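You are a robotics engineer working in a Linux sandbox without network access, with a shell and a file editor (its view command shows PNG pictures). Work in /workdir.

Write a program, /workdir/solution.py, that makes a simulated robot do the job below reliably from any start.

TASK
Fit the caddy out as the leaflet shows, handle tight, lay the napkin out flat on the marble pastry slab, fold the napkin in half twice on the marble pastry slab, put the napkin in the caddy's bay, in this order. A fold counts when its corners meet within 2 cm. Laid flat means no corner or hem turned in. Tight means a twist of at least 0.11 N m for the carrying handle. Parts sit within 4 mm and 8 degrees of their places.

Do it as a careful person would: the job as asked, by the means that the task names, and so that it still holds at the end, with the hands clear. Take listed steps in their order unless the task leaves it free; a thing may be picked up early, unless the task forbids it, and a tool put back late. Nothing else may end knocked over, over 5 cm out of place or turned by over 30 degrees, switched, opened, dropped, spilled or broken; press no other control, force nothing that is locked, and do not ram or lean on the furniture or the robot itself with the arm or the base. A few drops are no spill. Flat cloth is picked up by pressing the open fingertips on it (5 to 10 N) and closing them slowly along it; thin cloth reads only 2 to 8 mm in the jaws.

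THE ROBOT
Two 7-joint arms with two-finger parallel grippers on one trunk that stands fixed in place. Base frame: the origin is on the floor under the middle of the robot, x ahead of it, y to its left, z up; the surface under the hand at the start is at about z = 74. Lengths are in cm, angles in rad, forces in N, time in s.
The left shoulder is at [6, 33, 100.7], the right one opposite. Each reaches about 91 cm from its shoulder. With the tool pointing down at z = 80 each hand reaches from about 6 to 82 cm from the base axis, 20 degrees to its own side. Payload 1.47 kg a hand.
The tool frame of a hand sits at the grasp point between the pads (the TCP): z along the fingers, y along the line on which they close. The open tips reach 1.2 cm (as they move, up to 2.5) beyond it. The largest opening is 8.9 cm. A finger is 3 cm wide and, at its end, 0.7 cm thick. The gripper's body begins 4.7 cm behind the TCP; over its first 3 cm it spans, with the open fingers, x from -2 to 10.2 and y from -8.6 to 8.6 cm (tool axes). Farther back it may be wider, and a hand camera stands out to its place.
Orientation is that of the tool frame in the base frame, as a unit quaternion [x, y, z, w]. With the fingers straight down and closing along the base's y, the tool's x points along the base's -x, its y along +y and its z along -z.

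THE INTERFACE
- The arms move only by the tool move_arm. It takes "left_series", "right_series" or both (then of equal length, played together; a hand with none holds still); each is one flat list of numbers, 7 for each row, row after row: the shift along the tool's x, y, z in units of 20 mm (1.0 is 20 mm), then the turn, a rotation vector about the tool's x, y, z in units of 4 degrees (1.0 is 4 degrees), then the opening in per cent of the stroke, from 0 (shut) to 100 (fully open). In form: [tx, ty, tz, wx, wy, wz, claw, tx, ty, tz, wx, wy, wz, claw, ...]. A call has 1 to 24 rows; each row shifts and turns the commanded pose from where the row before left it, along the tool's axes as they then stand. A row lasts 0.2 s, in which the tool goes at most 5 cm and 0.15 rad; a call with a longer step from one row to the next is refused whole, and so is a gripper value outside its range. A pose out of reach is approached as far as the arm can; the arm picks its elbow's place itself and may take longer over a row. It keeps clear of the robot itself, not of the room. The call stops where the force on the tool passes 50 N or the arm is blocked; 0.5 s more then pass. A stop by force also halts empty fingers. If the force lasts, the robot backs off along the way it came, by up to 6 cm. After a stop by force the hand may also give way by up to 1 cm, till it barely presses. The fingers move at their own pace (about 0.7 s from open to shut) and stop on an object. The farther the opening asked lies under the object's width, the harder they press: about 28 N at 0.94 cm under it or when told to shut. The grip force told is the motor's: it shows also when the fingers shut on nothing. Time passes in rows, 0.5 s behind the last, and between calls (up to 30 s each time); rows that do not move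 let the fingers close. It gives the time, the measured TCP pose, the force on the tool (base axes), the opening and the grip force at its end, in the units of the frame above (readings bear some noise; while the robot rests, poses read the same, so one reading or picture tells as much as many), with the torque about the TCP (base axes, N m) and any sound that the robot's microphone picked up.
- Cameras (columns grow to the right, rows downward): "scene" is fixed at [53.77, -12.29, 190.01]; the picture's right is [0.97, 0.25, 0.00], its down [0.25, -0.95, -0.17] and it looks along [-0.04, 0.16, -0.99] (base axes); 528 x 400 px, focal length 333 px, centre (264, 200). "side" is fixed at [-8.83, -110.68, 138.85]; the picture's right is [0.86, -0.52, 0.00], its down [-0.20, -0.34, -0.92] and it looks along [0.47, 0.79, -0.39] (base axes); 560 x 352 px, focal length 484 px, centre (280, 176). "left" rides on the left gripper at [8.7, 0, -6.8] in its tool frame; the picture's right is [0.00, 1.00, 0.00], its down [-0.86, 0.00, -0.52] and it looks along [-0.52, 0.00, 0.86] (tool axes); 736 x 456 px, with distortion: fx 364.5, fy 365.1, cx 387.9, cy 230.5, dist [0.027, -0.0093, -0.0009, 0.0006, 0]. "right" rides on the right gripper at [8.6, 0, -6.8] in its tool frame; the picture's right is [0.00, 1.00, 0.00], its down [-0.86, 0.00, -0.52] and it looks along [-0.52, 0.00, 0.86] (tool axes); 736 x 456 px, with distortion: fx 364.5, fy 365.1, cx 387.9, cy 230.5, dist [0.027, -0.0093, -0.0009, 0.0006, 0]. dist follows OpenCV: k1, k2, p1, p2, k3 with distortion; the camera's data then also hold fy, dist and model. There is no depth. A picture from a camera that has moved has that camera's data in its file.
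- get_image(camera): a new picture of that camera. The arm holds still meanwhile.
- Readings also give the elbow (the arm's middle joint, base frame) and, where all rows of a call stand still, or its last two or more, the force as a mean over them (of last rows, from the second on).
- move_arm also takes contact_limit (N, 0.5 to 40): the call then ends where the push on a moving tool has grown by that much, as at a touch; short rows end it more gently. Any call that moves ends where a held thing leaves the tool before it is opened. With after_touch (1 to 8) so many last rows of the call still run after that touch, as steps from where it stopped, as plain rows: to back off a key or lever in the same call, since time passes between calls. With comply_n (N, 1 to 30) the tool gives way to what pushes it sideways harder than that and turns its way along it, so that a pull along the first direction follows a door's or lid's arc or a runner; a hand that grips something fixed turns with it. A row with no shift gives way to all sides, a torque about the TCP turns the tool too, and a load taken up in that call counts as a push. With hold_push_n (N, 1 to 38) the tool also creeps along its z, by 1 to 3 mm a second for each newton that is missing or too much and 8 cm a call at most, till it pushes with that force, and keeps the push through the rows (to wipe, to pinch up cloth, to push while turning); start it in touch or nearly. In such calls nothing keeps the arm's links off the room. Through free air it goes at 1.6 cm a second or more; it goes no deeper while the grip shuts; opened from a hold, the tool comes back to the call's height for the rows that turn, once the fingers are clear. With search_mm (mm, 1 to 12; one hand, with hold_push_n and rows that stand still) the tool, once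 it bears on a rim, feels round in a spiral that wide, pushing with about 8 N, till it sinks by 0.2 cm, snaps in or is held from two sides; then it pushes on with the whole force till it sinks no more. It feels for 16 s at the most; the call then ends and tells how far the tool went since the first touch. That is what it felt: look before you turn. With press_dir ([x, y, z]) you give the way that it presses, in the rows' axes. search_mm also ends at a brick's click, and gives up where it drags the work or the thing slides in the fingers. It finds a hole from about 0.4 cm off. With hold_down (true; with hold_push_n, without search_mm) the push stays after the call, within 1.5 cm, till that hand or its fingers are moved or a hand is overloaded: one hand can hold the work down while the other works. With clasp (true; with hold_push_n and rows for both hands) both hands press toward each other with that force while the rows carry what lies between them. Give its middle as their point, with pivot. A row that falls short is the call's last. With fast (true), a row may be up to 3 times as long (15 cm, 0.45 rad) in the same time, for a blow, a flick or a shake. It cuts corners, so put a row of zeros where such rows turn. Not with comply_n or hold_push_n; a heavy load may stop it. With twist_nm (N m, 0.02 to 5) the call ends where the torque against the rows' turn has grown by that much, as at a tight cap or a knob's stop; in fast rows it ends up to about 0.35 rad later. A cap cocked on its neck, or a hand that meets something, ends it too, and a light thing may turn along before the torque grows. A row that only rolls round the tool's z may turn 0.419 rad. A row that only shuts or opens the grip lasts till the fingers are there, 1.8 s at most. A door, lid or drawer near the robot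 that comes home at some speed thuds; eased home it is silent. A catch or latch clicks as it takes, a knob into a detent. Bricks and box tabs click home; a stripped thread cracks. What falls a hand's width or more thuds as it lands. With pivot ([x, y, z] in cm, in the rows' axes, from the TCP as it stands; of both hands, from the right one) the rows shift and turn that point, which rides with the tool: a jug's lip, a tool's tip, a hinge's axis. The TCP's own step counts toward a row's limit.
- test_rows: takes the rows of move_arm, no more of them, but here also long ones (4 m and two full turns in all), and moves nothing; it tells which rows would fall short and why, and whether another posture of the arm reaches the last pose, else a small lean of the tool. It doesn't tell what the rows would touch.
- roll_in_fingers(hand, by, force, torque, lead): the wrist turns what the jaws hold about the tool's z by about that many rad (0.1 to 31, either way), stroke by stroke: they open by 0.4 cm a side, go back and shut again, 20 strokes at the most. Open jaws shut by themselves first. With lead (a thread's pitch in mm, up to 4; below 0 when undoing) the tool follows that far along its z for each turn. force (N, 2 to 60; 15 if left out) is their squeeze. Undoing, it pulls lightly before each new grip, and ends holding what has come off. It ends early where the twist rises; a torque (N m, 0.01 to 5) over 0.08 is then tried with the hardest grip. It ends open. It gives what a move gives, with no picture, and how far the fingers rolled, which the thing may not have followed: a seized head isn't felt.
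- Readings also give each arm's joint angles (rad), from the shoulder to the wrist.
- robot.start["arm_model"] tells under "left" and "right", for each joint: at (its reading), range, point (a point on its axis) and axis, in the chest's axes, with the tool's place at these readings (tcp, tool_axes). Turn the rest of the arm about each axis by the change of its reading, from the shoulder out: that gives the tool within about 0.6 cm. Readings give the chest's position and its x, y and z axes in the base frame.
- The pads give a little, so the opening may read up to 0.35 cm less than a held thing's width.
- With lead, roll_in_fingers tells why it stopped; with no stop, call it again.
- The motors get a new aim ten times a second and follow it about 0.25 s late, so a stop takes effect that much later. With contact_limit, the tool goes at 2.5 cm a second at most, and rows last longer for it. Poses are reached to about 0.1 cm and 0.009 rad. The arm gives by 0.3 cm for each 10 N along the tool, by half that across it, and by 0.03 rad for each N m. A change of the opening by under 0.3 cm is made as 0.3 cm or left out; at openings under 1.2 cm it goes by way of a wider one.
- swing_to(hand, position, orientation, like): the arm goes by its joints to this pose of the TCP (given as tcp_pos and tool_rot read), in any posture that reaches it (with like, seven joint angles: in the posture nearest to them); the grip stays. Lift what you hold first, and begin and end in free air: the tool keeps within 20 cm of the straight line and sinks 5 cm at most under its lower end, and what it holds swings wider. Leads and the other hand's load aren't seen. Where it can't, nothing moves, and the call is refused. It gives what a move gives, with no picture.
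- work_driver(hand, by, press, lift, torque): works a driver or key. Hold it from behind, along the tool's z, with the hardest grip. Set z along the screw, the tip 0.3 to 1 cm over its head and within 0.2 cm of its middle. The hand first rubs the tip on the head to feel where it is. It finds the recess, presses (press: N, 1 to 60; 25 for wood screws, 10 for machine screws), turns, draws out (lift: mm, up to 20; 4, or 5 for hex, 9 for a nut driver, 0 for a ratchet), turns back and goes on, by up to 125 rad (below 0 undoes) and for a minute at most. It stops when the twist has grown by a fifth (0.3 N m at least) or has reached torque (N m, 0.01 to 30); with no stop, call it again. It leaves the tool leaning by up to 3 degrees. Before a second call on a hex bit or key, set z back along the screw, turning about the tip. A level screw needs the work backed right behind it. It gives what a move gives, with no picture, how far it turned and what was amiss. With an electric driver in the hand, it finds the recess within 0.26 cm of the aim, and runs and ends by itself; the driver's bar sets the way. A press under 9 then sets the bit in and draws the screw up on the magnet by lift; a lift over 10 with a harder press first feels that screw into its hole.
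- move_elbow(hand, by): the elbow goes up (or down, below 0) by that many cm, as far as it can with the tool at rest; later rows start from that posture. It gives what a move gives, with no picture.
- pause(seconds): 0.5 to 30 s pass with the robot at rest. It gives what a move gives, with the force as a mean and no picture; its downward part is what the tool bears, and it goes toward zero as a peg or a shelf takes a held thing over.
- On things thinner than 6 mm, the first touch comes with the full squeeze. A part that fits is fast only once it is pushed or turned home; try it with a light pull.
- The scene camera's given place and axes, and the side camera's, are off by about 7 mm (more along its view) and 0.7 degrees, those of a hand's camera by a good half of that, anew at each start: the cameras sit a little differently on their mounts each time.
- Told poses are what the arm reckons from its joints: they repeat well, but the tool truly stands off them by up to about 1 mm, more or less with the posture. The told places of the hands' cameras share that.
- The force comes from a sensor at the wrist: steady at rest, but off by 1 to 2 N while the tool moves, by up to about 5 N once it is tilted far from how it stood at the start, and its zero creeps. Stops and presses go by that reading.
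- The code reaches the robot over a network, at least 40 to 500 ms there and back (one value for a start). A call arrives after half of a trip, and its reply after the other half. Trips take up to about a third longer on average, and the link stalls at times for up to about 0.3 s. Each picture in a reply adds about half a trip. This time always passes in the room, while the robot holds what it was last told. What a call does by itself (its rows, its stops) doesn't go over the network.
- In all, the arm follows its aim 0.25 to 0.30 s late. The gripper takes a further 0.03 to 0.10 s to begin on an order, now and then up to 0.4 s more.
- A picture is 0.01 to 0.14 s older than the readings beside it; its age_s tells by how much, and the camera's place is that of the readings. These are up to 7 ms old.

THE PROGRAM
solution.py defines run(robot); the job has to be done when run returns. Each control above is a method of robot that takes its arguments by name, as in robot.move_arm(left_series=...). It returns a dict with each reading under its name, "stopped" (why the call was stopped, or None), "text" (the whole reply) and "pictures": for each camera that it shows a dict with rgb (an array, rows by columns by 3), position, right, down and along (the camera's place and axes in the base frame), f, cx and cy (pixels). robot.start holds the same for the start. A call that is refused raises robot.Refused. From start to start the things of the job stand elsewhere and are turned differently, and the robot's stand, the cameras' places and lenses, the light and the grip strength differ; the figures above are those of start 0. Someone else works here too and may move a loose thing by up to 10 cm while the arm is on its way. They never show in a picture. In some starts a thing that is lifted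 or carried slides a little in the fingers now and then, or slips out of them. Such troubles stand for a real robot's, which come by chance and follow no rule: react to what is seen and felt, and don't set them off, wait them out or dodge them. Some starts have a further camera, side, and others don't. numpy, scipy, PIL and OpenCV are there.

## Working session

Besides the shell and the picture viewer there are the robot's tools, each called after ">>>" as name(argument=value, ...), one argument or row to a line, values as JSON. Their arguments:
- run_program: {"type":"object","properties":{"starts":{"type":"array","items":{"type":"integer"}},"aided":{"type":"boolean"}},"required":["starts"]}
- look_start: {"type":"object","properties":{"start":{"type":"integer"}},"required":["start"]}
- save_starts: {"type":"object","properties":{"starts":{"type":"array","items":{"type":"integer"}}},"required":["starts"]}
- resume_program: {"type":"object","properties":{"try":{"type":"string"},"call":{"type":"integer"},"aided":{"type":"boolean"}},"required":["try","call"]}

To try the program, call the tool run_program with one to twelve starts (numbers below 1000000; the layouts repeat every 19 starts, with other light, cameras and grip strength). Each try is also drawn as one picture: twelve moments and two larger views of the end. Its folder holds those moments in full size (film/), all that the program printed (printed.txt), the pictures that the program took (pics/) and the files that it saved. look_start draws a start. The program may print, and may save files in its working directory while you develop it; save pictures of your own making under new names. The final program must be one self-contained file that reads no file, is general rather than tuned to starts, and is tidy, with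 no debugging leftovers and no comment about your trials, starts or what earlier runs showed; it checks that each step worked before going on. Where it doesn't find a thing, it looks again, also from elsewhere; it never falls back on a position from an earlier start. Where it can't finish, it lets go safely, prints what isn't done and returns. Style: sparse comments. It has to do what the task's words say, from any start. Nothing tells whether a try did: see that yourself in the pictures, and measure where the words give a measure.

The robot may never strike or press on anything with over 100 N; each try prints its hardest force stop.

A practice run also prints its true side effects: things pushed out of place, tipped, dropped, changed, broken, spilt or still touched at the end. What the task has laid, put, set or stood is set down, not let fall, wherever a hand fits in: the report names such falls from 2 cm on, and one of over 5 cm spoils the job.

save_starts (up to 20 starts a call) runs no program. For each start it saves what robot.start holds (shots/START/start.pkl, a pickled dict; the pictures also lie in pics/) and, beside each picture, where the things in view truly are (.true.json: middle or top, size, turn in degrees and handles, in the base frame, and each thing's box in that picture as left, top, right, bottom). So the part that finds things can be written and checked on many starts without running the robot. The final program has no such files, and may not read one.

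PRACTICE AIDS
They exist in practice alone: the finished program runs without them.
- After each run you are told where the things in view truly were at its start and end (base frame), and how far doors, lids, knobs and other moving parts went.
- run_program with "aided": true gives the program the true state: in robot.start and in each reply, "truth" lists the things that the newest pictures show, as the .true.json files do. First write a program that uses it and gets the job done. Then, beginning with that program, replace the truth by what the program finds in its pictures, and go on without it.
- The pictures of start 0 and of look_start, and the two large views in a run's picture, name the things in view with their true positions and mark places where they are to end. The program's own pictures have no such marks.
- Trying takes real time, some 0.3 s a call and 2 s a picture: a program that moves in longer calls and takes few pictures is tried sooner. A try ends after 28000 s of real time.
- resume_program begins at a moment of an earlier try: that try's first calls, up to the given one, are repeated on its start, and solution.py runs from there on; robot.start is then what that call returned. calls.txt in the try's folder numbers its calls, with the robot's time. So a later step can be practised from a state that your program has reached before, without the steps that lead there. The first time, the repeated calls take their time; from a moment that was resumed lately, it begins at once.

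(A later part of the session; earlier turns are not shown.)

```bash
cd /workdir; cat src/parts_do.py
```

```text
# ---------------------------------------------------------------- fitting the caddy out

# For each part: how far above its foot the fingertips end, and its width there.
GRASPS = {"handle": (6.8, 2.6), "salt shaker": (2.1, 3.4), "pepper shaker": (2.1, 3.4),
          "toothpick holder": (2.0, 2.8), "mustard pot": (1.8, 4.4), "lid": (1.25, 1.4)}
DEPTHS = dict.fromkeys(HOLES, 1.2) | {"handle": 0.8, "lid": 0.63}
# How far a part has to sink to be in its hole, and where to try for the hole.
SUNK = dict.fromkeys(HOLES, 0.6) | {"handle": 0.35, "lid": 0.3}
PECKS = [at(radius * ray(2 * np.pi * i / count), 0) for radius, count in ((0, 1), (0.2, 6), (0, 1), (0.4, 9)) for i in range(count)]
# Heights over the table of the table, the board, the bay's floor, the caddy's top, and of the handle in its block.
LEVELS, BLOCK = np.array([0.0, 1.0, CADDY_TOP - BAY_DEPTH, CADDY_TOP]), 1.8
LEVEL = np.eye(3)[:2]
HOVER = 3.2
TWIST, PITCH_MM = 0.16, 1.0


def percent(width):
    return min(100 * width / STROKE, 100)


class Fitter:
    """Puts the parts into the caddy with one hand, in the leaflet's order."""

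    def __init__(self, rig, room, slab, views):
        self.rig, self.room, self.slab, self.hand = rig, room, slab, "left"
        self.top, self.caddy = rig.table + CADDY_TOP, None
        self.places, self.hints, self.seated = {}, {}, set()
        self.load, self.tight = None, False
        self.find_caddy([view for view in views if view.hand])

    def free_holes(self):
        return [name for name in HOLES if name not in self.seated]

    def seat(self, name):
        if name == "lid":
            return Place(self.seat("mustard pot").along(SHAPES["mustard pot"].height - DEPTHS[name]))
        return Place(at(self.caddy.world((HOLES[name][0], HOLE_ROW)), self.top - DEPTHS[name]))

    def in_seat(self, name, place):
        offset = place.foot - self.seat(name).foot
        return norm(offset[:2]) < 0.4 and abs(offset[2]) < (0.7 if name == "handle" else 0.3) and place.tilt < 0.1

    def note_caddy(self, caddy):
        self.caddy = caddy
        width, length = CADDY
        for name, centre, size in (("row", (0, HOLE_ROW), (width, 5.8)), ("end", (0, 0.4 - length / 2), (width, 0.8)),
                                   ("side", (width / 2 - 0.4, 0), (0.8, length)),
                                   ("other side", (0.4 - width / 2, 0), (0.8, length))):
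            self.room.add("caddy " + name, Rect(caddy.world(centre), caddy.angle, size), self.top)
        for name in self.seated:
            self.note(name, self.seat(name))

    def shift_caddy(self, shift):
        self.note_caddy(Rect(self.caddy.centre + shift[:2], self.caddy.angle, CADDY))

    def note(self, name, place):
        shape, self.places[name] = SHAPES[name], place
        middle, lean = place.along(shape.height / 2), math.sin(place.tilt)
        self.room.add(name, Rect(middle, bearing(place.axis), (shape.height * lean, 0)),
                      max(place.along(shape.height)[2], place.foot[2]) + shape.radius * lean, shape.radius)

    def note_found(self, name, place):
        """Notes a loose part; an upright one stands on a surface of known height."""
        levels = self.rig.table + (np.array([BLOCK]) if name == "handle" else LEVELS)
        level = levels[np.argmin(abs(levels - place.foot[2]))]
        if place.tilt < 0.1 and abs(level - place.foot[2]) < 0.4 and not self.in_seat(name, place):
            place = Place(at(place.along(SHAPES[name].height / 2), level))
            if name == "handle":
                self.room.add("block", Rect(place.foot, 0), level + 0.8, 3.2)
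        self.note(name, place)

    def forget(self, name):
        if name in self.places:
            self.hints[name] = self.places.pop(name).along(SHAPES[name].height / 2)
        self.room.boxes.pop(name, None)
        self.seated.discard(name)

    def masked(self, view, before=None, but=()):
        """A picture without the known parts, or without those that stand before a place."""
        far = np.inf if before is None else norm(before - view.origin)
        return view.without([hull for name, place in self.places.items() for hull in SHAPES[name].hulls(place)
                             if name not in but and norm(place.along(SHAPES[name].height) - view.origin) < far])

    def find_caddy(self, views=()):
        first = self.caddy.centre if self.caddy else self.slab.centre + (0, 40)
        for spot in [None] * bool(views) + [first + shift for shift in ((0, 0), (10, -12), (-5, 15))]:
            if spot is not None:
                views = [self.room.view(self.hand, spot, 46, offset) for offset in ((-6, 0), (6, -12))]
            caddy = find_caddy(views, self.rig.table, self.free_holes(), self.caddy)
            log(self.rig, 'caddy', find_caddy.info, caddy and (caddy.centre, np.degrees(caddy.angle)), TRUTH.get('table caddy'))
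            if caddy:
                return self.note_caddy(caddy)
        raise Failed("the caddy was not found")

    def follow_caddy(self, view, holes):
        """Fits the caddy anew to a close picture; tells whether it is there."""
        views, old = [self.masked(view)], self.caddy
        for steps, least in (((0,), 0.62), ((0, -0.7, 0.7, -1.4, 1.4), 0.5)):
            guesses = [Rect(old.centre + shift, old.angle, CADDY) for shift in lattice(steps, steps)]
            caddy, share = fit_caddy(views, guesses, self.rig.table, holes, 0.35)
            log(self.rig, ' caddy', caddy.centre - old.centre, np.degrees(caddy.angle - old.angle), share)
            if share > least + 0.15 * (norm(caddy.centre - old.centre) > 0.5):
                self.note_caddy(caddy)
                return True
        return False

    def search(self, name, views, spot, half, floors, upright=False):
        grid = Grid(spot, half, 0.25 if half < 20 else 0.5, self.rig.table)
        free = self.room.distance(grid.points, [box for box in self.room.boxes if "leaflet" not in box]) > 0.5
        return SHAPES[name].search([self.masked(view) for view in views], grid, free & (grid.xy[..., 0] > 18),
                                   self.rig.table + np.array(floors), upright)

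    def sweep(self, spot):
        """Looks at a wide area from three sides; notes the parts that clearly stand there, and hints of the others."""
        views = [self.room.view(self.hand, spot + (ahead, 0), 46, offset)
                 for ahead, offset in ((4, (-8, -22)), (7, (5, 0)), (0, (-2, 20)))]
        for upright in (True, False):
            for name in [name for name in SHAPES if name not in self.places]:
                place = self.search(name, views, spot, 36, (0, 1, 1.7), upright)
                log(self.rig, 'found', NPIC[0], name, place.foot, place.axis, place.edges, place.score, 'ERR', err(name, place))
                if upright and place.edges > 0.6 and place.score > 0.61:
                    self.note_found(name, place)
                elif not upright and place.score > 0.4:
                    self.hints[name] = place.along(SHAPES[name].height / 2)

    def study(self, name):
        """Looks closely at where a part was last seen, for the part in any position."""
        spot, seat = self.hints.pop(name), self.seat(name)
        out = self.rig.outward(self.hand, spot)
        views = [self.room.view(self.hand, spot, 30, 12 * ray(out + side)) for side in (-1.9, 0, 1.9)]
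        place = SHAPES[name].settle([self.masked(view, seat.along(SHAPES[name].height / 2)) for view in views], seat,
                                    (0.25, 0.25, 0.02), 0.25 * LEVEL, DEPTHS[name] + 0.02)
        if not (place.edges > 0.55 and place.score > 0.5 and self.in_seat(name, place)):
            place = self.search(name, views, spot, 14, [*LEVELS, seat.foot[2] - self.rig.table])
        log(self.rig, 'studied', NPIC[0], name, place.foot, place.axis, place.edges, place.score, 'ERR', err(name, place))
        if place.edges > 0.5 and place.score > 0.45:
            self.note_found(name, place)

    def locate(self, name):
        away = unit(self.caddy.centre - self.slab.centre)
        for shift in (None, 20 * away, (0, 0), 38 * away, 20 * away + (16, 0), 20 * away - (16, 0), -30 * away):
            if name not in self.places and shift is not None:
                self.hints.clear()
                self.sweep(self.caddy.centre + shift)
            for other in [other for other in SHAPES if other in self.hints]:
                self.study(other)
            if name in self.places:
                return self.places[name]
        raise Failed(f"the {name} was not found")

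    def best_pose(self, name, feet, turns, held, front, floor, cost=0.0):
        """Of the poses that put a held part's foot at these places, turned so, the one with most room."""
        rig, hand = self.rig, self.hand
        axes = turns @ held[1].T
        positions = feet - axes @ held[0]
        margin = np.minimum(self.room.margins(hand, positions, axes, front, [name], floor),
                            self.room.margins(hand, positions + 6 * UP, axes, front, [name]))
        wrist = np.array([wrap(split(r)[1] - rig.outward(hand, p)) for p, r in zip(positions, axes)])
        margin = np.minimum(margin, 10 * (WRIST_RANGE - abs(wrist)))
        merit = np.minimum(margin, 0.3) * 8 + np.minimum(margin, 1.5) - cost - 0.03 * abs(wrist - rig.wrist(hand))
        best = np.argmax(merit)
        return merit[best], margin[best], (positions[best], axes[best])

    def setting(self, name, held, foot, floor):
        """The best pose to set a held part upright at a place, if possible with that place in sight."""
        turns = turn(np.outer(np.radians(np.arange(0, 360, 7.5)), UP))
        eyes = turns @ held[1].T @ (CAMERA - held[0]) + (HOVER + 1) * UP
        sight = self.room.distance(foot + np.linspace(0.3, 0.7, 8)[:, None] * eyes[:, None], [name]).min(1)
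        return self.best_pose(name, foot, turns, held, finger_shape(GRASPS[name][1] + 0.9), floor, 0.6 * ramp(sight, 1, 0))

    def grasp(self, name, place):
        """The best pose to take a part at, and how wide to open for it."""
        height, width = GRASPS[name]
        lowest = min(place.foot[2], place.along(SHAPES[name].height)[2]) - SHAPES[name].radius * math.sin(place.tilt)
        spins = bearing(place.axis) + np.radians(np.arange(0, 360, 10))
        turns, options = turn(swing(UP, place.axis)) @ turn(np.outer(spins, UP)), []
        for cock in (0, 0.2, -0.2, 0.35, -0.35, 0.55, 0.7, -0.55, -0.7):
            frame = tool(0, cock).T
            held = tip_length(width) * UP - frame @ UP * (height + FINGER * abs(math.sin(cock))), frame
            fits = self.setting(name, held, self.seat(name).foot, self.top)[1] > 0.3
            cost = abs(cock) * (2 + 6 * (name == "handle")) + 0.8 * (not fits)
            for gap in (1.8, 1.0):
                options.append((*self.best_pose(name, place.foot, turns, held, finger_shape(width + gap), lowest,
                                                cost + 0.5 * (gap < 1.5)), width + gap))
        _, margin, pose, opening = max(options, key=lambda option: option[0])
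        log(self.rig, ' grasp', margin, pose[0], split(pose[1]), opening)
        if margin < -0.3:
            raise Failed(f"there is no room to take the {name}")
        return pose, opening

    def take(self, name):
        """Grips a part where a last look shows it; gives its place."""
        rig, hand, shape = self.rig, self.hand, SHAPES[name]
        before = self.places[name]
        (position, axes), opening = self.grasp(name, before)
        back = UP * (shape.height - GRASPS[name][0] + 3.0 if before.tilt < 1 else 6.0)
        self.room.reach(hand, (position + back, axes), percent(opening))
        view = self.masked(rig.look(hand), before.along(shape.height / 2), [name])
        place = shape.settle([view], before, (0.3, 0.15, 0.03) if before.tilt > 1e-4 else (0.3, 0.04, 0.002),
                             0.35 * LEVEL, 0.75 if name == "handle" else -1.0)
        log(rig, 'close', NPIC[0], name, place.foot - before.foot, place.axis, place.edges, place.score, 'ERR', err(name, place))
        if not place.shown or norm(place.foot - before.foot) > 0.9:
            raise Halted(f"the {name} is not where it was")
        self.note(name, place)
        change = turn(swing(before.axis, place.axis))
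        position, axes = place.foot + change @ (position - before.foot), change @ axes
        rig.go(hand, (position + back - 1.5 * UP, axes))
        if rig.go(hand, (position, axes), step=0.6, contact_limit=4) and rig.pose(hand)[0][2] > position[2] + 0.6:
            raise Halted("the fingers met something")
        rig.go(hand, (None, None, 0))
        log(rig, ' shut', rig.width(hand), rig.force(hand), rig.pose(hand)[0] - position)
        self.check_hold(name)
        return place

    def holds(self, name):
        return abs(self.rig.width(self.hand) - GRASPS[name][1] + 0.05) < 0.4

    def check_hold(self, name):
        if not self.holds(name):
            raise Halted(f"the {name} is not in the fingers")

    def held(self, place):
        """A part's foot and axes as seen from the tool."""
        position, axes = self.rig.pose(self.hand)
        return axes.T @ (place.foot - position), axes.T @ turn(swing(UP, place.axis))

    def placed(self, held):
        position, axes = self.rig.pose(self.hand)
        return Place(position + axes @ held[0], axes @ held[1][:, 2])

    def carry(self, name, held, pose):
        shape = SHAPES[name]
        load = [(*(held[0] + z * held[1][:, 2]), shape.radius) for z in np.arange(0, shape.height, 1.5)]
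        front = np.concatenate([finger_shape(GRASPS[name][1]), load])
        self.room.travel(self.hand, pose, front, self.top + 1.0, [name], wanted=1.2)
        self.check_hold(name)

    def inspect(self, name, held):
        """Looks at the held part and at where it goes; gives how it is held."""
        rig, shape = self.rig, SHAPES[name]
        view, expected = rig.look(self.hand), self.placed(held)
        clear = self.masked(view, expected.along(shape.height / 2), [name])
        place = shape.settle([clear], expected, (0.25, 0.03, 0.02 if name == "handle" else 0.004), 0.25 * view.pose[1].T[:1])
        log(rig, 'held', NPIC[0], name, view.pose[1].T @ (place.foot - expected.foot), place.axis - expected.axis, place.edges, place.score, 'ERR', err(name, place), rig.width(self.hand))
        if not place.shown or norm(place.foot - expected.foot) > 0.35:
            slid = [shape.refine([clear], Place(expected.along(-drop), expected.axis), (0.08, 0.3, 0.004), (8, 5, 3))
                    for drop in np.arange(0, 3.0, 0.3)]
            place = max([place, *slid], key=lambda fit: fit.edges + fit.score + 0.12 * (fit is place))
            log(rig, ' SLID', view.pose[1].T @ (place.foot - expected.foot), place.edges, place.score, 'ERR', err(name, place))
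        if place.edges < 0.3:
            raise Halted(f"the {name} lies askew in the fingers")
        self.note(name, place)
        if name == "lid":
            seat = self.seat("mustard pot")
            pot = SHAPES["mustard pot"].settle([self.masked(view, but=["mustard pot"])], seat, (0.3, 0.04, 0.002),
                                               0.3 * LEVEL, DEPTHS["mustard pot"])
            log(rig, ' pot', pot.foot - seat.foot, pot.edges, 'ERR', err('mustard pot', pot))
            if pot.edges > 0.5:
                self.shift_caddy(pot.foot - seat.foot)
                return self.held(place)
        elif self.follow_caddy(view, self.free_holes()):
            return self.held(place)
        raise Halted("the caddy is not where it was")

    def press(self):
        self.rig.play({self.hand: [[0] * 7] * 7}, hold_push_n=6, press_dir=list(self.rig.pose(self.hand)[1].T @ -UP))

    def caught(self):
        """Whether the held part, just off what it bore on, is held from both sides; if so it is pressed home."""
        rig, (position, axes) = self.rig, self.rig.pose(self.hand)
        position, side, pushes = position + 0.3 * UP, at(unit(axes[:2, 1]), 0), []
        for shift in (0.3, -0.3):
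            rig.go(self.hand, (position + 0.5 * shift * side,), (position + shift * side,), (), (), ())
            pushes.append(rig.force(self.hand) @ side)
        rig.go(self.hand, (position + 0.3 * (pushes[0] + pushes[1]) / (abs(pushes[0]) + abs(pushes[1]) + 2) * side,))
        log(rig, ' caught', pushes)
        if caught := pushes[1] - pushes[0] > 3:
            self.press()
        return caught

    def lower(self, name, held, foot, pecks):
        """Lowers the held part upright until it bears, at one place after another; tells whether it sank in."""
        rig, hand, heights = self.rig, self.hand, []
        axes = turn(swing(self.placed(held).axis, UP)) @ rig.pose(hand)[1]
        for shift in pecks:
            position = foot + shift - axes @ held[0]
            hover = position + (max([DEPTHS[name], *heights]) + 0.6) * UP
            rig.go(hand, rig.above(hand, hover[2] - rig.table), (hover, axes), (), step=1.5)
            rig.go(hand, (position - 3.0 * UP, axes), step=0.2, contact_limit=3)
            log(rig, ' lowered', self.placed(held).foot - foot, rig.force(hand))
            if self.placed(held).foot[2] - foot[2] > 0.25:
                self.press()
                log(rig, ' pressed', self.placed(held).foot - foot, rig.force(hand))
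            self.check_hold(name)
            heights.append(height := self.placed(held).foot[2] - foot[2])
            if abs(height) < 0.25 or height < np.median(heights) - SUNK[name]:
                return True
            if abs(height - DEPTHS[name]) > 0.12 and self.caught():
                return True
        return False

    def release(self, name):
        rig, hand = self.rig, self.hand
        self.load = None
        rig.move([{hand: (None, None, percent(max(rig.width(hand), GRASPS[name][1]) + 0.9)), "rows": 3}])
        height = rig.pose(hand)[0][2] - rig.table + SHAPES[name].height - GRASPS[name][0] + 3.0
        rig.go(hand, rig.above(hand, min(height, 20)), step=2.5)

    def tighten(self):
        """Screws the handle in, if the fingers are in line with it."""
        rig, rolled, self.load = self.rig, 0.0, None
        for _ in range(3 * (norm(split(rig.pose(self.hand)[1])[0]) < 0.08)):
            stopped = rig.call("roll_in_fingers", hand=self.hand, by=25, force=20, torque=TWIST, lead=PITCH_MM)
            log(rig, 'roll', rig.pose(self.hand)[0], rig.width(self.hand), stopped, rig.state.get("fingers rolled"))
            rolled += abs(float(rig.state["fingers rolled"]))
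            again, self.tight = self.tight, "torque asked for" in (stopped or "")
            if self.tight and (again or rolled > 12) or "nothing" in (stopped or ""):
                return

    def put(self, name, held):
        """Takes the held part to its seat and lets go of it."""
        rig, hand = self.rig, self.hand
        _, margin, pose = self.setting(name, held, self.seat(name).foot, self.top)
        log(rig, ' setting', margin, pose[0], split(pose[1]))
        if margin < 0.1:
            foot = at(self.caddy.world(BAY_CENTRE), self.top - BAY_DEPTH)
            pose = self.setting(name, held, foot, foot[2])[2]
            self.carry(name, held, (pose[0] + HOVER * UP, pose[1]))
            self.lower(name, held, foot, PECKS[:1])
            self.note(name, self.placed(held))
            self.load = None
            raise Halted(f"the {name} needs another grip")
        for pecks in (PECKS[:8], PECKS):
            self.carry(name, held, (pose[0] + (DEPTHS[name] + HOVER) * UP, pose[1]))
            held = self.inspect(name, held)
            if self.lower(name, held, self.seat(name).foot, pecks):
                self.note(name, self.placed(held))
                return self.shift_caddy(self.placed(held).foot - self.seat(name).foot)
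            rig.go(hand, (rig.pose(hand)[0] + HOVER * UP,), step=1.5)
        raise Halted(f"the {name} does not go in")

    def seen(self, name, view):
        """Where a picture shows a part that should sit in its place."""
        seat = self.seat(name)
        place = SHAPES[name].settle([self.masked(view, seat.along(SHAPES[name].height / 2), [name, "mustard pot"])],
                                    seat, (0.25, 0.25, 0.02), 0.25 * LEVEL, DEPTHS[name] + 0.02)
        log(self.rig, 'seated', NPIC[0], name, place.foot - seat.foot, place.tilt, place.edges, place.score, 'ERR', err(name, place), 'GOAL', err(name, seat))
        return place

    def sits(self, name, view):
        place = self.seen(name, view)
        return place.shown and self.in_seat(name, place)

    def confirm(self, name):
        """Checks with the hand just above it that a part sits in its place."""
        view = self.rig.look(self.hand)
        self.note(name, self.seat(name))
        holes = [hole for hole in self.free_holes() if hole != name]
        if holes and not self.follow_caddy(view, holes) or not self.sits(name, view):
            raise Halted(f"the {name} does not sit in its place")

    def misplaced(self):
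        """Looks the fitted caddy over; gives the loose parts that show in their places from no side.

        The lid stands for the pot that it hides.
        """
        names = [name for name in SHAPES if name not in ("handle", "mustard pot")]
        self.room.park(OTHER[self.hand])
        for offset in ((0, -16), (0, 14), (-12, -8), (12, 8)):
            view = self.room.view(self.hand, self.caddy.world((0, HOLE_ROW - 3)), 36, offset @ self.caddy.axes)
            if not self.follow_caddy(view, []):
                self.find_caddy()
            shifts = [place.foot - self.seat(name).foot for name in SHAPES if (place := self.seen(name, view)).shown]
            if len(shifts) > 2:
                self.shift_caddy(np.median(shifts, 0))
            if not (names := [name for name in names if not self.sits(name, view)]):
                break
        return names

    def recover(self, name):
        """Sets a part that is still held back where it came from, and gets the hand clear."""
        rig, hand = self.rig, self.hand
        if self.load and self.holds(name):
            held, (position, axes), place = self.load
            self.carry(name, held, (position + 2.0 * UP, axes))
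            rig.go(hand, (position - 0.5 * UP,), step=0.2, contact_limit=3)
            self.note(name, place)
        elif self.load:
            self.note(name, self.placed(self.load[0]))
        self.release(name)
        self.forget(name)
        self.find_caddy()

    def fit(self, name):
        rig, hand = self.rig, self.hand
        if name == "handle" and self.tight:
            return
        entered = self.in_seat(name, self.locate(name))
        if entered and name != "handle":
            return
        place = self.take(name)
        if not entered:
            self.load = self.held(place), rig.pose(hand), place
            self.put(name, self.load[0])
        if name == "handle":
            self.tighten()
        self.release(name)
        self.confirm(name)
        if name == "handle" and not self.tight:
            raise Halted("the handle is not tight")

    def fit_firmly(self, name):
        for again in range(7):
            with suppress(Halted):
                if again:
                    self.recover(name)
                self.fit(name)
                self.seated.add(name)
                return self.note(name, self.seat(name))
        with suppress(Halted):
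            self.recover(name)
        raise Failed(f"the {name} could not be put in its place")

    def fit_out(self):
        """Fits the parts that are missing, until a look shows them all in their places."""
        for _ in range(3):
            for name in SHAPES:
                if name not in self.seated:
                    self.fit_firmly(name)
            if not (names := self.misplaced()):
                return
            for name in names:
                self.forget(name)
        raise Failed("not shown in place: " + ", ".join(names))
```

```bash
cd /workdir; cp src/cloth_do.py src/cloth_do_062.py; cp src/parts_do.py src/parts_do_062.py; cp src/room.py src/room_062.py; cp src/core.py src/core_062.py; cat src/dbg.py src/dbgc.py src/exp7.py; cat t6.py; cat t5.py; cat fake.py
```

```text
import pickle, time, traceback
T0 = time.time(); LOG = open('log.txt', 'w')
def fmt(x):
    if isinstance(x, (np.ndarray, float, np.floating)): return np.round(x, 2).tolist()
    if isinstance(x, (tuple, list)): return [fmt(y) for y in x]
    if isinstance(x, dict): return {k: fmt(y) for k, y in x.items() if k not in ('box', 'size', 'name')}
    return x
def log(rig, *a):
    print('[%.0f/%.0f]' % (rig.state['time_s'], time.time() - T0), *[fmt(x) for x in a], file=LOG, flush=True)
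TRUTH = {}
NPIC = [0]
def err(name, place):
    o = TRUTH.get({'handle': 'carrying handle', 'lid': 'mustard pot lid'}.get(name, name))
    return o and (place.along(SHAPES[name].height / 2) - o['centre'], o['tilt'])
def picture(self, camera):
    reply = self.robot.get_image(camera=camera)
    picture = reply["pictures"][camera]
    for o in reply.get('truth') or []: TRUTH[o['name']] = o
    args = (camera, self.pose(camera), self.width(camera)) if camera in HANDS else ()
    NPIC[0] += 1
    pic = dict(picture); pic['rgb'] = cv2.imencode('.png', np.asarray(pic['rgb']))[1]
    pickle.dump(dict(picture=pic, args=args, mount=self.mount.get(camera), white=self.white.get(camera), table=self.table, truth=reply.get('truth'), time=self.state['time_s']), open('view_%03d_%s.pkl' % (NPIC[0], camera), 'wb'))
    return picture
Rig.picture = picture
_call = Rig.call
def call(self, name, **kw):
    try: return _call(self, name, **kw)
    finally:
        for line in self.state['text'].split('\n'):
            if 'out of reach' in line or 'sound' in line or 'clear of' in line or ('stop' in line and 'as was asked' not in line and 'so far' not in line): log(self, '  !', line[:200], *[np.round(self.state[h + '_joint angles'], 1) for h in HANDS if 'reach' in line])
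Rig.call = call
def _hinit(self, *a):
    Exception.__init__(self, *a); print('   HALTED', str(a)[:150], file=LOG, flush=True)
Halted.__init__ = _hinit
_look = Napkin.look
def look(self):
    cloth = _look(self); n = TRUTH.get('napkin')
    extra = ()
    if n:
        q = np.array(n['own_corners']); d = sorted(norm(a - b) for a, b in itertools.combinations(q, 2))
        extra = 'open', n['lies_open'], 'top', n.get('top_z'), 'gaps', np.round(d, 1), 'z', np.round(q[:, 2] - 74, 1)
        if self.spines:
            w = self.spines[-1]; extra += 'local', np.round(Rect(q.mean(0), bearing(w)).local(q), 1)
    log(self.rig, 'LOOK', NPIC[0], *extra, 'area', cloth.area / SIDE ** 2, 'size', cloth.shape.size, 'edges', [e.length for e in cloth.edges], 'dents', np.round([d[0] for d in cloth.dents][::3 if self.spines else 1], 1), 'cut', len(cloth.cut), 'hems', [(round(h.length), sum(h.corner)) for h in cloth.hems])
    return cloth
Napkin.look = look
def log_plan(self, plan, options, t):
    if not plan: return log(self.rig, 'NO PLAN', [(round(w), h.kind) for w, h in options])
    hold, path, st = plan
    log(self.rig, 'LAY', hold.kind, hold.frame.centre, round(np.degrees(hold.frame.angle)), 2 * hold.points[0, 1], 'sense', hold.sense, list(st[0]), 'to', path[-1][0].centre - self.slab.centre, round(np.degrees(wrap(path[-1][0].angle + np.pi * (hold.sense < 0)))),
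        'lean', [norm(split(r)[0]) for _, r in st[0].values()], [norm(split(r)[0]) for _, r in st[-1].values()], 'best', max((round(w), h.kind) for w, h in options), 'tag', hold.tag, 'q1', [round(self.rig.state[h + '_joint angles'][0], 1) for h in HANDS], 'cpu', time.process_time() - t, 'tests', TESTS[:]); TESTS.clear()
TESTS = []
_possible = Rig.possible
def possible(self, stations):
    ok = _possible(self, stations); TESTS.append(ok and 1 or LAST[0]); return ok
Rig.possible = possible
LAST = ['']
def spy(robot):
    inner = robot.test_rows
    def test_rows(**k):
        try: r = inner(**k)
        except robot.Refused as e:
            print('test refused', e, file=LOG, flush=True); raise
        LAST[0] = r['text'].replace(' hand would fall short:', '').replace('the arm would meet', '')[:50]; return r
    robot.test_rows = test_rows
def setup(robot):
    rig = Rig(robot); room = Room(rig)
    for o in robot.start.get('truth', []): TRUTH[o['name']] = o
    slab, views = survey(rig, room)
    fitter = Fitter(rig, room, slab, views)
    for name, shape in SHAPES.items():
        fitter.seated.add(name); fitter.note(name, fitter.seat(name))
        o = TRUTH.get({'handle': 'carrying handle', 'lid': 'mustard pot lid'}.get(name, name))
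        if o: room.add('loose ' + name, Rect(o['centre'], 0), o['centre'][2] + shape.height / 2, shape.radius)
    return rig, room, slab, fitter

def run(robot):
    try:
        try: spy(robot)
        except Exception: pass
        rig, room, slab, fitter = setup(robot)
        Napkin(rig, room, slab, fitter).do()
    except Exception:
        print(traceback.format_exc(), file=LOG, flush=True)
"""dry run of flat -> fold -> fold -> stow for layouts"""
import sys,os,time; from tr import *; from fake import Fake
src=open('solution.py').read(); os.chdir('/tmp'); ns={}; exec(compile(src,'solution.py','exec'),ns); globals().update(ns); os.chdir('/workdir')
Fake.test_rows=lambda s,**k: dict(text='ok')
def world(i):
    T=truth(i); rob=Fake(start(i)); rob.thick=0.4; rig=Rig(rob); room=Room(rig); ns['LOG']=open(os.devnull,'w'); slab=Rect(T['marble pastry slab']['top'],0,SLAB); c=T['table caddy']
    L=T.get('caddy leaflet',dict(centre=np.array(c['centre'][:2])+(30,8),yaw=-90))
    for level in range(1,5): room.add(f"leaflet {level}", Rect(L['centre'], np.radians(L['yaw']+90), (LEAFLET[0] * (1.25 - level / 4), LEAFLET[1])), 74+ LEAFLET_HEIGHT * level / 4, 0.3)
    room.brink=Rect(slab.world((0,-24.3)),-np.pi/2)
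    rig.move([{h:rig.parked(h) for h in HANDS}])
    f=Fitter.__new__(Fitter); f.rig,f.room,f.slab,f.hand,f.places,f.seated,f.top=rig,room,slab,'left',{},set(SHAPES),76.8; f.note_caddy(Rect(c['centre'],np.radians(c['yaw']),CADDY))
    f.find_caddy=lambda:None
    return Napkin(rig,room,slab,f)
ns['trailing_hem']=lambda v,seam,z,slab: (Hem(*seam.world([(1,-16),(1.5,17)])),0.3); Napkin.released=lambda *a: None; Rig.look=lambda *a: None
class C:
    def __init__(s,r): s.shape=r; s.edges=edges_of(r); s.centre=r.centre; s.corners=s.outline=r.corners(); s.top_corner=lambda i:(s.corners[i],0.9); s.dents=[(0,c,unit(c-r.centre)) for c in s.corners for _ in range(3)]
if __name__=='__main__':
  for i in map(int,sys.argv[1:]):
    nap=world(i); slab=nap.slab; out=[]; t0=time.time(); P=[]
    def lp(self,plan,options,t):
        P.append(plan)
        if not plan: out.append('NONE'); return
        hold,path,st=plan
        if hold.kind=='stroke': out.append('s'+''.join(h[0] for h in st[0])); return
        m=min(nap.room.margins(h,np.array([s[h][0] for s in st]),np.array([s[h][1] for s in st]),finger_shape(0)).min() for h in st[0])
        out.append('%s %s %d>%d m%.1f l%.2f/%.2f/%.2f %.0fs'%(hold.kind,''.join(h[0] for h in st[0]),np.degrees(wrap(hold.frame.angle)),np.degrees(wrap(path[-1][0].angle+np.pi*(hold.sense<0))),m,*[max(norm(split(r)[0]) for _,r in s.values()) for s in (st[0],st[-min(6,len(st))],st[-1])],time.process_time()-t))
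    ns['log_plan']=lp
    if i==0: nap.shake_off()
    nap.attempt([(0,by_chord(slab.centre+(-8,9),slab.centre+(3,-4),slab.centre+(3,3),s)) for s in (1,-1)],nap.lays,nap.carry)
    nap.attempt([(0,by_hem(h,s)) for h in edges_of(Rect(slab.centre+(-3,3),0.1,(33,33))) for s in (1,-1)],nap.lays,nap.carry)
    if 1:
        hold,path,_=[p for p in P if p and p[0].kind=='hem'][-1]; g=path[-1][0]; sh=Rect(g.world(hold.outline.mean(0)),g.angle,(33,33)); out.append(str((sh.centre-slab.centre).round(1)))
        if nap.fold(C(sh)):
            hold,path,_=[p for p in P if p and p[0].kind=='half'][-1]; g=path[-1][0]; sh=Rect(g.world((hold.depth-8.25,0)),g.angle,(16.5,33)); out.append(str((sh.centre-slab.centre).round(1)))
            if i%2: sp=nap.spines; nap.unfold(C(sh)); nap.spines=sp
            if nap.fold_again(C(sh)):
                g=P[-1][1][-1][0].centre; sh=Rect(g+(0,6-16.5),0,(16.5,33)); sh=Rect(g+(0,16.5-6),0,(16.5,33))
                if nap.fold_again(C(sh)):
                    sh=Rect(sh.centre+(0,8.25),0,(16.5,16.5))
                    if nap.stow(C(sh)):
                        g=P[-1][1][-1][0].centre; nap.stow(C(Rect(g+(0,2.15),0,(16.3,16.3))))
    print(i,'caddy',round(np.degrees(nap.caddy.angle)),' | '.join(out),flush=True)
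import sys,os,time; from tr import *; from fake import Fake
src=open('solution.py').read(); os.chdir('/tmp'); ns={}; exec(compile(src,'solution.py','exec'),ns); globals().update(ns); os.chdir('/workdir')
TN={'handle':'carrying handle','lid':'mustard pot lid'}
for i in map(int,sys.argv[1:]):
    T=truth(i); rob=Fake(start(i)); rig=Rig(rob); room=Room(rig); ns['LOG']=open(os.devnull,'w'); slab=Rect(T['marble pastry slab']['top'],0,SLAB)
    L=T.get('caddy leaflet')
    if L:
        for level in range(1,5): room.add(f"leaflet {level}", Rect(L['centre'], np.radians(L['yaw']+90), (LEAFLET[0] * (1.25 - level / 4), LEAFLET[1])), 74+ LEAFLET_HEIGHT * level / 4, 0.3)
    rig.move([{h:rig.parked(h) for h in HANDS}])
    f=Fitter.__new__(Fitter); f.rig,f.room,f.slab,f.hand,f.places,f.seated,f.top=rig,room,slab,'left',{},set(),76.8; c=T['table caddy']; f.note_caddy(Rect(c['centre'],np.radians(c['yaw']),CADDY))
    for n,sh in SHAPES.items():
        o=T.get(TN.get(n,n))
        if o is None: continue
        t=np.radians(o['tilt']); ax=np.array([0,np.sin(t),np.cos(t)]) if i!=18 else np.array([np.sin(t),0,np.cos(t)]); f.note(n,Place(np.array(o['centre'])-ax*sh.height/2,ax))
    out=[]; t0=time.time()
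    for n in list(f.places):
        p=f.places[n]; rob.thick=0
        try: pose,op=f.grasp(n,p)
        except Failed as e: out.append(str(e)); continue
        gm=room.margins('left',pose[0][None],pose[1][None],finger_shape(op),[n])[0]
        room.reach('left',(pose[0]+6*UP,pose[1]),grip=percent(op)); rob.thick=GRASPS[n][1]; rig.go('left',(*pose,0)); held=f.held(p); _,m,q=f.setting(n,held,f.seat(n).foot,f.top)
        tr=[]; _go=rig.go; rig.go=lambda h,*w,**k:(tr.extend(w),_go(h,*w,**k))[1]
        f.carry(n,held,(q[0]+3.7*UP,q[1])); rig.go=_go; rig.go('left',q); f.seated.add(n); f.note(n,f.seat(n)); rig.go('left',(q[0]+6*UP,))
        out.append('%s l%.0f g%.1f o%.1f m%.1f up%.0f'%(n[:3],np.degrees(norm(split(pose[1])[0])),gm,op-GRASPS[n][1],m,tr[0][0][2]-pose[0][2]))
    print(i,' | '.join(out),'cpu%.1f'%(time.time()-t0))
"""Kinematics-only stand-in for the robot, to catch plain bugs; pictures come from a callback."""
import numpy as np, pickle
from scipy.spatial.transform import Rotation as R
class Fake:
    class Refused(Exception): pass
    def __init__(s,start):
        s.start=start; s.st={k:v for k,v in start.items() if k!='pictures'}; s.t=0
    def out(s): return dict(s.st,stopped=None,text='',time_s=s.t)
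    def move_arm(s,**k):
        for h in ('left','right'):
            if h+'_series' in k:
                rows=np.reshape(k[h+'_series'],(-1,7)); assert 1<=len(rows)<=24
                p=np.array(s.st[h+'_tcp_pos'],float); r=R.from_quat(s.st[h+'_tool_rot'])
                for w in rows:
                    assert np.linalg.norm(w[:3])*2<=5 and np.radians(np.linalg.norm(w[3:6])*4)<=0.15,w
                    p=p+r.apply(w[:3]*2); r=r*R.from_rotvec(np.radians(w[3:6]*4))
                s.st[h+'_tcp_pos']=p; s.st[h+'_tool_rot']=r.as_quat(); s.st[h+'_gripper_width']=max(rows[-1,6]*0.089,getattr(s,'thick',0.2))
                x=r.as_matrix()[:,0]; sh=np.array([6,33 if h=='left' else -33]); a=np.arctan2(x[1],x[0])-np.arctan2(p[1]-sh[1],p[0]-sh[0])
                s.st[h+'_joint angles']=[0]*6+[(a+np.pi)%(2*np.pi)-np.pi]
        s.t+=0.2*len(rows)+0.8; return s.out()
    def pause(s,seconds): s.t+=seconds; return s.out()
    def roll_in_fingers(s,**k): return dict(s.out(),text='tight')
    def get_image(s,camera): return dict(pictures={camera:s.start['pictures'][camera]})
```

```bash
cd /workdir; cat src/parts_see.py; cat sm.py; cat ps.py
```

```text
# ---------------------------------------------------------------- seeing the caddy and its parts

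CADDY, CADDY_TOP = (26.0, 28.4), 2.8
BAY, BAY_CENTRE, BAY_DEPTH = (24.4, 21.0), (0, -2.85), 1.2
HOLE_ROW = 11.3
HOLES = {"handle": (-0.56, 0.38), "salt shaker": (-10.08, 1.76), "pepper shaker": (-5.32, 1.76),
         "toothpick holder": (3.85, 1.48), "mustard pot": (9.35, 2.29)}


def caddy_edges(eye, holes):
    """The rims of these holes and the caddy's outline, as seen from a place in its own frame."""
    corners = at(Rect((0, 0), 0, CADDY).corners(), 0)
    sides = [(a, b) for a, b in zip(corners, np.roll(corners, -1, 0))]
    points, ways = lines(*[(a - drop, b - drop) for a, b in sides
                           for drop in [1.8 * UP * (across(b - a) @ (eye - a)[:2] < 0)]], pitch=1.5)
    for x, radius in (HOLES[name] for name in holes):
        angles = np.linspace(0, 2 * np.pi, int(12 + 12 * radius), False)
        out = at(np.stack([np.cos(angles), np.sin(angles)], 1), 0)
        points, ways = np.concatenate([points, (x, HOLE_ROW, 0) + radius * out]), np.concatenate([ways, np.cross(UP, out)])
    return points, ways


def fit_caddy(views, guesses, table, holes, leeway=1.0):
    fits = [fit_outline(views, guess, table + CADDY_TOP, lambda eye: caddy_edges(eye, holes),
                        (leeway, 0.04 * leeway, 0.04), (12, 7, 4, 2.5)) for guess in guesses]
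    return max(fits, key=lambda fit: fit[2])[::2]


def find_caddy(views, table, holes, known=None):
    """The caddy's outline; its holes tell which way round it stands."""
    grid = Grid((52, 10), (42, 62), 0.5, table + CADDY_TOP - 0.4)
    votes = sum(view.sample((2 * view.paints["walnut"] - 1) * view.clear, grid.points) for view in views)
    rect, score = fit_rectangle(grid, votes / np.maximum(sum(view.sample(view.clear, grid.points) for view in views), 1),
                                CADDY, 1.5)
    angles = rect.angle + np.pi / 2 * np.arange(4)
    if known:
        angles = angles[abs(wrap(angles - known.angle)) < 0.9]
    caddy, share = fit_caddy(views, [Rect(rect.centre, angle, CADDY) for angle in angles], table, holes)
    find_caddy.info = score, share
    return caddy if score > 0.4 and share > 0.5 else None


def paint_map(views, paint, points, blur):
    """How much these points show a paint, and whether two pictures have them in sight."""
    seen = sum(view.sample(view.clear, points) for view in views)
    marks = sum(view.sample(cv2.blur(view.paints[paint] * view.clear, (blur, blur)), points) for view in views)
    return marks / np.maximum(seen, 2), seen > 1.5


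def peaks(marks, apart, count):
    tops = np.where(marks == ndimage.maximum_filter(marks, int(apart)), marks, -1)
    return np.unravel_index(np.argsort(-tops.ravel())[:count], marks.shape)


def sideways(axis, toward):
    """Two directions square to an axis, the first as near to `toward` as can be."""
    second = unit(np.cross(axis, toward + (1e-4, 2e-4, 0)))
    return np.cross(second, axis), second


class Place:
    """Where a part is: the middle of its foot and the direction of its axis."""

    def __init__(self, foot, axis=UP, edges=0.0, colours=0.0):
        self.foot, self.axis = np.array(foot, float), unit(axis)
        self.edges, self.score = edges, 0.75 * edges + 0.25 * colours - max(0.25 - colours, 0)
        self.shown = edges > 0.4 and edges + colours / 2 > 0.55
        self.tilt = math.acos(min(self.axis[2], 1.0))

    def along(self, height):
        return self.foot + height * self.axis


class Shape:
    """A turned part: its profile as (height, radius, paint up to the next point), and the rims that show.

    key is the (height, paint) that marks it standing, bar the (from, to, paint) that marks it lying.
    """

    def __init__(self, profile, rims, key, bar, crisp=99.0):
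        self.profile = np.array([point[:2] for point in profile], float)
        self.height, self.radius = self.profile.max(0)
        self.rims, self.key, self.bar, self.crisp = rims, key, bar, crisp
        self.spots = {}
        for (z0, r0, paint), (z1, r1, _) in zip(profile, profile[1:]):
            if paint:
                inner, outer = self.spots.setdefault(paint, ([], []))
                length, upright = math.hypot(z1 - z0, r1 - r0), z1 - z0 > abs(r1 - r0)
                angles = np.linspace(-1.2, 1.2, 5) if upright else np.linspace(-np.pi, np.pi, 8, endpoint=False)
                for t in (0.15, 0.5, 0.85) if length > 1 else (0.5,):
                    z, r = z0 + t * (z1 - z0), r0 + t * (r1 - r0)
                    inner += [(z, r, a, (r0 - r1) * r, (z1 - z0) * r) for a in angles]
                    rim = max(r0, r1) if upright else self.radius_at(z0 - 0.05)
                    outer += [(z, rim + 0.5, a) for a in ((-1.57, 1.57) if upright else (-1.57, -2.4, 3.14, 2.4, 1.57))]

    def radius_at(self, z):
        return np.interp(z, *self.profile.T, left=0, right=0)

    def hulls(self, place, grow=0.15):
        ring = np.array([ray(angle) for angle in np.arange(0, 6.3, 0.4)]) @ np.array(sideways(place.axis, UP))
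        return [np.concatenate([place.along(z) + (r + grow) * ring for z, r in pair])
                for pair in zip(self.profile, self.profile[1:])]

    def likeness(self, views, feet, axes):
        """How well the pictures' colours fit the part in each of these places, up to 1."""
        sums = {paint: np.zeros((4, len(feet))) for paint in self.spots}
        for view in views:
            sight = unit(view.origin - feet - axes * self.height / 2)
            frame = np.stack([axes, *sideways(axes, sight)], 1)
            facing = (frame[:, :2] * sight[:, None]).sum(-1)
            for paint, groups in self.spots.items():
                for row, spots in zip((0, 2), groups):
                    z, r, angle, *normal = np.array(spots).T
                    pixels = view.project(feet[:, None] + np.stack([z, r * np.cos(angle), r * np.sin(angle)], 1) @ frame)
                    weight = pixel_values(view.clear, pixels)
                    if normal:
                        weight = weight * np.maximum(facing @ [normal[0], normal[1] * np.cos(angle)], 0) ** 2
                    sums[paint][row] += (weight * pixel_values(view.paints[paint], pixels)).sum(1)
                    sums[paint][row + 1] += weight.sum(1)
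        marks = [(inside + 0.1) / (seen + 0.4) - 0.7 * (paint != "cream") * (outside + 1.5) / (around + 2)
                 for paint, (inside, seen, outside, around) in sums.items()]
        return (np.mean(marks, 0) + np.min(marks, 0)) / 2

    def refine(self, views, place, spread, reaches=(12, 8, 5, 3), sunk=-1.0):
        """The place fitted to the part's edges; spread is the leeway (level, upward, tilt), sunk the hidden length."""
        middle, tilts = place.along(self.height / 2), np.array(sideways(place.axis, UP))

        def moved(shift):
            axis = unit(place.axis + shift[3:] @ tilts)
            return middle + shift[:3] - axis * self.height / 2, axis

        def curves(view, shift):
            foot, axis = moved(shift)
            frame = np.array([axis, *sideways(axis, view.origin - foot)])
            eye = frame @ (view.origin - foot)
            rings = {(z, r) for z, r in self.profile if z <= self.crisp} | set(self.rims)
            spots = [(z, r, a, 0, (z, r) in self.rims) for z, r in sorted(rings)
                     for a in np.linspace(-np.pi, np.pi, int(16 * r), False)]
            for (z0, r0), (z1, r1) in zip(self.profile, self.profile[1:]):
                if r0 == r1 and eye[1] > 0.3 * abs(eye[0]):
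                    spots += [(z, r0, side * math.acos(min(r0 / eye[1], 1)), 1, 0)
                              for z in np.arange(z0 + 0.25, z1 - 0.2, 0.5) for side in (-1, 1)]
            z, r, angle, straight, inner = np.array(spots).T
            local = np.stack([z, r * np.cos(angle), r * np.sin(angle)], 1)
            rays = local[:, None] + unit(eye - local)[:, None] * np.outer((1, -1), np.geomspace(0.1, 11, 30)).reshape(-1, 1)
            free = np.hypot(rays[..., 1], rays[..., 2]) > self.radius_at(rays[..., 0]) - 0.015
            shown = free[:, :30].all(1) & (free[:, 30:].all(1) | (inner > 0)) & (z > sunk)
            ways = np.stack([straight, (straight - 1) * np.sin(angle), (1 - straight) * np.cos(angle)], 1)

            def points(shift):
                foot, axis = moved(shift)
                return foot + local[shown] @ np.array([axis, *sideways(axis, frame[1])])

            return points, ways[shown] @ frame

        level, upward, tilt = spread
        shift, share = fit_edges(views, curves, (level, level, upward, tilt * max(place.axis[2], 0.4), tilt), reaches)
        foot, axis = moved(shift)
        return Place(foot, axis, share, self.likeness(views, foot[None], axis[None])[0])

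    def settle(self, views, place, spread, ways, sunk=-1.0):
        """The best of the fits that begin at a place and a step to each side of it."""
        steps = lattice(*[(0, -1, 1)] * len(ways))
        fits = [self.refine(views, Place(place.foot + step @ ways, place.axis), spread, (8, 5, 3), sunk) for step in steps]
        return max(fits, key=lambda fit: fit.edges - 0.05 * norm(fit.foot - place.foot))

    def nearby(self, views, place):
        for span in (0.6, 0.1):
            steps = at(lattice(*[np.linspace(-span, span, 13)] * 2), 0)
            feet = place.foot + steps
            marks = self.likeness(views, feet, np.tile(place.axis, (len(feet), 1)))
            place = Place(feet[np.argmax(marks - 0.01 * np.linalg.norm(steps, axis=1))], place.axis)
        return place

    def standing(self, views, grid, allowed, floor, tilt):
        """Likely places of the part on a floor, upright or at a tilt."""
        height, paint = self.key
        z = floor + height * math.cos(tilt) + 0.3 * self.radius * math.sin(tilt)
        mark, seen = paint_map(views, paint, at(grid.xy, z), 9)
        mark = (mark - 0.8 * cv2.blur(mark, (int(7 / grid.step),) * 2)) * allowed * seen
        cells = peaks(mark, 2.5 / grid.step, 12 if tilt else 40)
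        points = at(grid.xy[cells][:, None] + lattice(*[(-0.5, 0, 0.5)] * 2), z).reshape(-1, 3)
        angles = np.linspace(0, 2 * np.pi, 1 + int(20 * math.sin(tilt)), False)
        axes = np.tile([at(math.sin(tilt) * ray(angle), math.cos(tilt)) for angle in angles], (len(points), 1))
        feet = np.repeat(points, len(angles), 0) - height * axes
        marks = self.likeness(views, feet, axes) + 0.4 * np.repeat(mark[cells], 9 * len(angles))
        for _ in range(2 if tilt else 3):
            best = np.argmax(marks)
            marks[np.linalg.norm(feet - feet[best], axis=1) < 2.5] = -1
            yield self.refine(views, self.nearby(views, Place(feet[best], axes[best])),
                              (1.0, 0.5, 0.2 if tilt else 0.002), (7, 5, 3.5, 2.5))

    def lying(self, views, grid, allowed, floor):
        """Likely places of the part on its side."""
        start, end, paint = self.bar
        middle, z = (start + end) / 2, floor + self.radius
        mark, seen = paint_map(views, paint, at(grid.xy, z), 1)
        window, angles, marks = Grid((0, 0), 5, grid.step, 0), np.arange(0, np.pi, 0.1), []
        for angle in angles:
            depth = Rect((0, 0), angle, (end - start, 2 * self.radius_at(middle))).margin(window.xy)
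            inner, outer = depth > 0, abs(depth + 0.6) < 0.45
            marks.append(cv2.filter2D(mark, -1, inner / inner.sum() - outer / outer.sum()) * allowed * seen)
        cells = peaks(np.max(marks, 0), 3 / grid.step, 2)
        for xy, angle in zip(grid.xy[cells], angles[np.argmax(marks, 0)[cells]]):
            for axis, shift in itertools.product((at(ray(angle), 0), at(-ray(angle), 0)), (-0.5, 0, 0.5)):
                yield self.refine(views, Place(at(xy, z) + (shift - middle) * axis, axis), (1.0, 0.5, 0.2), (10, 7, 5, 3.5, 2.5))

    def search(self, views, grid, allowed, floors, upright):
        """The part's likeliest place within a map."""
        found = []
        for floor in floors:
            found += self.standing(views, grid, allowed, floor, 0)
            if not upright:
                found += self.lying(views, grid, allowed, floor)
            if not upright and self.height < 2.5 * self.radius:
                found += self.standing(views, grid, allowed, floor, 0.5)
        return max(found, key=lambda place: place.score - 0.04 * (place.tilt > 0.02))


def shaker(paint, bar):
    return Shape([(0.06, 1.685, paint), (5.2, 1.685, None), (5.33, 1.49, "silver"), (6.24, 1.49, "silver"), (6.6, 0, None)],
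                 [(5.33, 1.49), (6.24, 1.49)], (6.2, "silver"), bar)


SHAPES = {
    "handle": Shape([(0, 0.3, None), (0.8, 0.3, None), (0.801, 0.78, None), (1.08, 0.78, None), (1.3, 0.5, None),
                     (7.7, 0.5, None), (7.701, 0.9, None), (8.15, 1.285, "walnut"), (10.13, 1.285, "walnut"), (10.6, 0.9, "walnut"),
                     (10.601, 0, None)], [], (9.4, "walnut"), (0.2, 7.7, "silver")),
    "salt shaker": shaker("cream", (0, 6.2, "silver")),
    "pepper shaker": shaker("black", (0, 5.2, "black")),
    "toothpick holder": Shape([(0.05, 1.37, "green"), (4.53, 1.37, None), (4.531, 1.0, None), (6.0, 0.95, "dark"),
                               (6.2, 0, None)], [(4.53, 1.14)], (5.2, "dark"), (0, 4.5, "green"), 4.53),
    "mustard pot": Shape([(0.03, 2.19, "yellow"), (4.18, 2.19, "yellow"), (4.19, 1.87, "dark"), (4.2, 0, None)],
                         [(4.19, 1.87)], (3.8, "dark"), (0, 4.2, "yellow"), 4.18),
    "lid": Shape([(0, 1.8, None), (0.62, 1.8, None), (0.621, 2.2, None), (0.8, 2.2, "yellow"), (1.15, 0.7, None),
                  (2.45, 0.7, None), (2.69, 0.52, None), (2.7, 0, None)], [(2.45, 0.7)], (1.0, "yellow"), (0, 1.2, "yellow"))}
import sys,glob,re,ast
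run=sys.argv[1]
V={(6.2,4.0):'U'}
for d in sorted(glob.glob(f'runs/{run}_start*'),key=lambda d:int(d.split('start')[1])):
    if len(sys.argv)>2 and d.split('start')[1] not in sys.argv[2:]: continue
    cur=''; on=False
    for l in open(d+'/log.txt'):
        m=re.match(r'\[(\d+)/(\d+)\] (.*)',l)
        if not m: continue
        t=m.group(3)
        if t.startswith('LOOK'):
            on=True; op=re.search(r'open (\S+)',t); ar=re.search(r'area (\S+)',t)[1]; op=op[1] if op else ar
            dn=ast.literal_eval(re.search(r'dents (\[.*?\])',t)[1])
            cur+=f' #{t.split()[1]}={round(100*float(op))}'+(f'd{max(dn):.1f}' if float(ar)>0.83 else '')
        elif not on: continue
        elif t.startswith('STAGE'):
            if t.split()[1]!='0': cur+=' S'+t.split()[1]
        elif t.startswith('LAY'):
            k=t.split()[1]; tag=ast.literal_eval(re.search(r'tag (\[.*?\])',t)[1]); W=[]
            cur+=' '+('s'+str(t.count("'left'")+t.count("'right'")) if k=='stroke' else k+('+' if 'sense 1' in t else '-')+(V.get(tuple(tag[:2]),'') if k in('hem','part','half') else ''))
        elif t.startswith('widths'):
            w=[float(x) for x in t[8:-1].split(',')]
            if min(w)<=0.06: cur+='x%d'%len(W)
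            W.append(w)
        elif t.startswith('GAP'): cur+=' G'+t.split()[3][:3]+'/'+t.split()[4][:3]
        elif t.startswith('SEAM'): cur+=' F'+t.split()[-1]
        elif t.startswith('TAUT'): cur+='[%s%.0f>%.0f]'%(t.split()[1][0],float(t.split()[2]),float(t.split()[3]))
        elif 'out of reach' in t: cur+='!'
        elif t.startswith('HALT'): cur+=' HALT'
        elif t.startswith('NO'): cur+=' NOPLAN'
    if cur: print(d.split('start')[1]+':',cur)
import sys,glob,re
run=sys.argv[1]
for d in sorted(glob.glob(f'runs/{run}_start*'),key=lambda d:int(d.split('start')[1])):
    if len(sys.argv)>2 and d.split('start')[1] not in sys.argv[2:]: continue
    out=[]; last=''; t=0
    for l in open(d+'/log.txt'):
        m=re.match(r'\[(\d+)/(\d+)\] (.*)',l)
        if 'HALTED' in l: out.append('<%s %s>'%(t,l.strip()[9:-3][:45])); continue
        if not m: continue
        t=m[1]; x=m[3]
        if x.startswith('LOOK'): break
        if x.startswith('seated lid'): pass
        if (q:=re.match(r'seated \d+ (\w+)',x)):
            if q[1]=='handle' and last=='lid': out.append(f'CHECK@{t}'); 
            if q[1]=='handle' and last=='lid' and 'ALL' not in sys.argv: break
            last=q[1]; out.append(f'{q[1][:3]}@{t}')
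        elif x.startswith(' lowered'): out.append('l')
        elif x.startswith(' SLID'): out.append('SLID')
        elif x.startswith('studied'): out.append('st:'+x.split()[2][:3])
        elif x.startswith('found') and x.split()[2] in('lid',): out.append('sw')
        elif x.startswith('  !'): out.append('!'+x[4:50])
    print(d.split('start')[1],' '.join(out))
```

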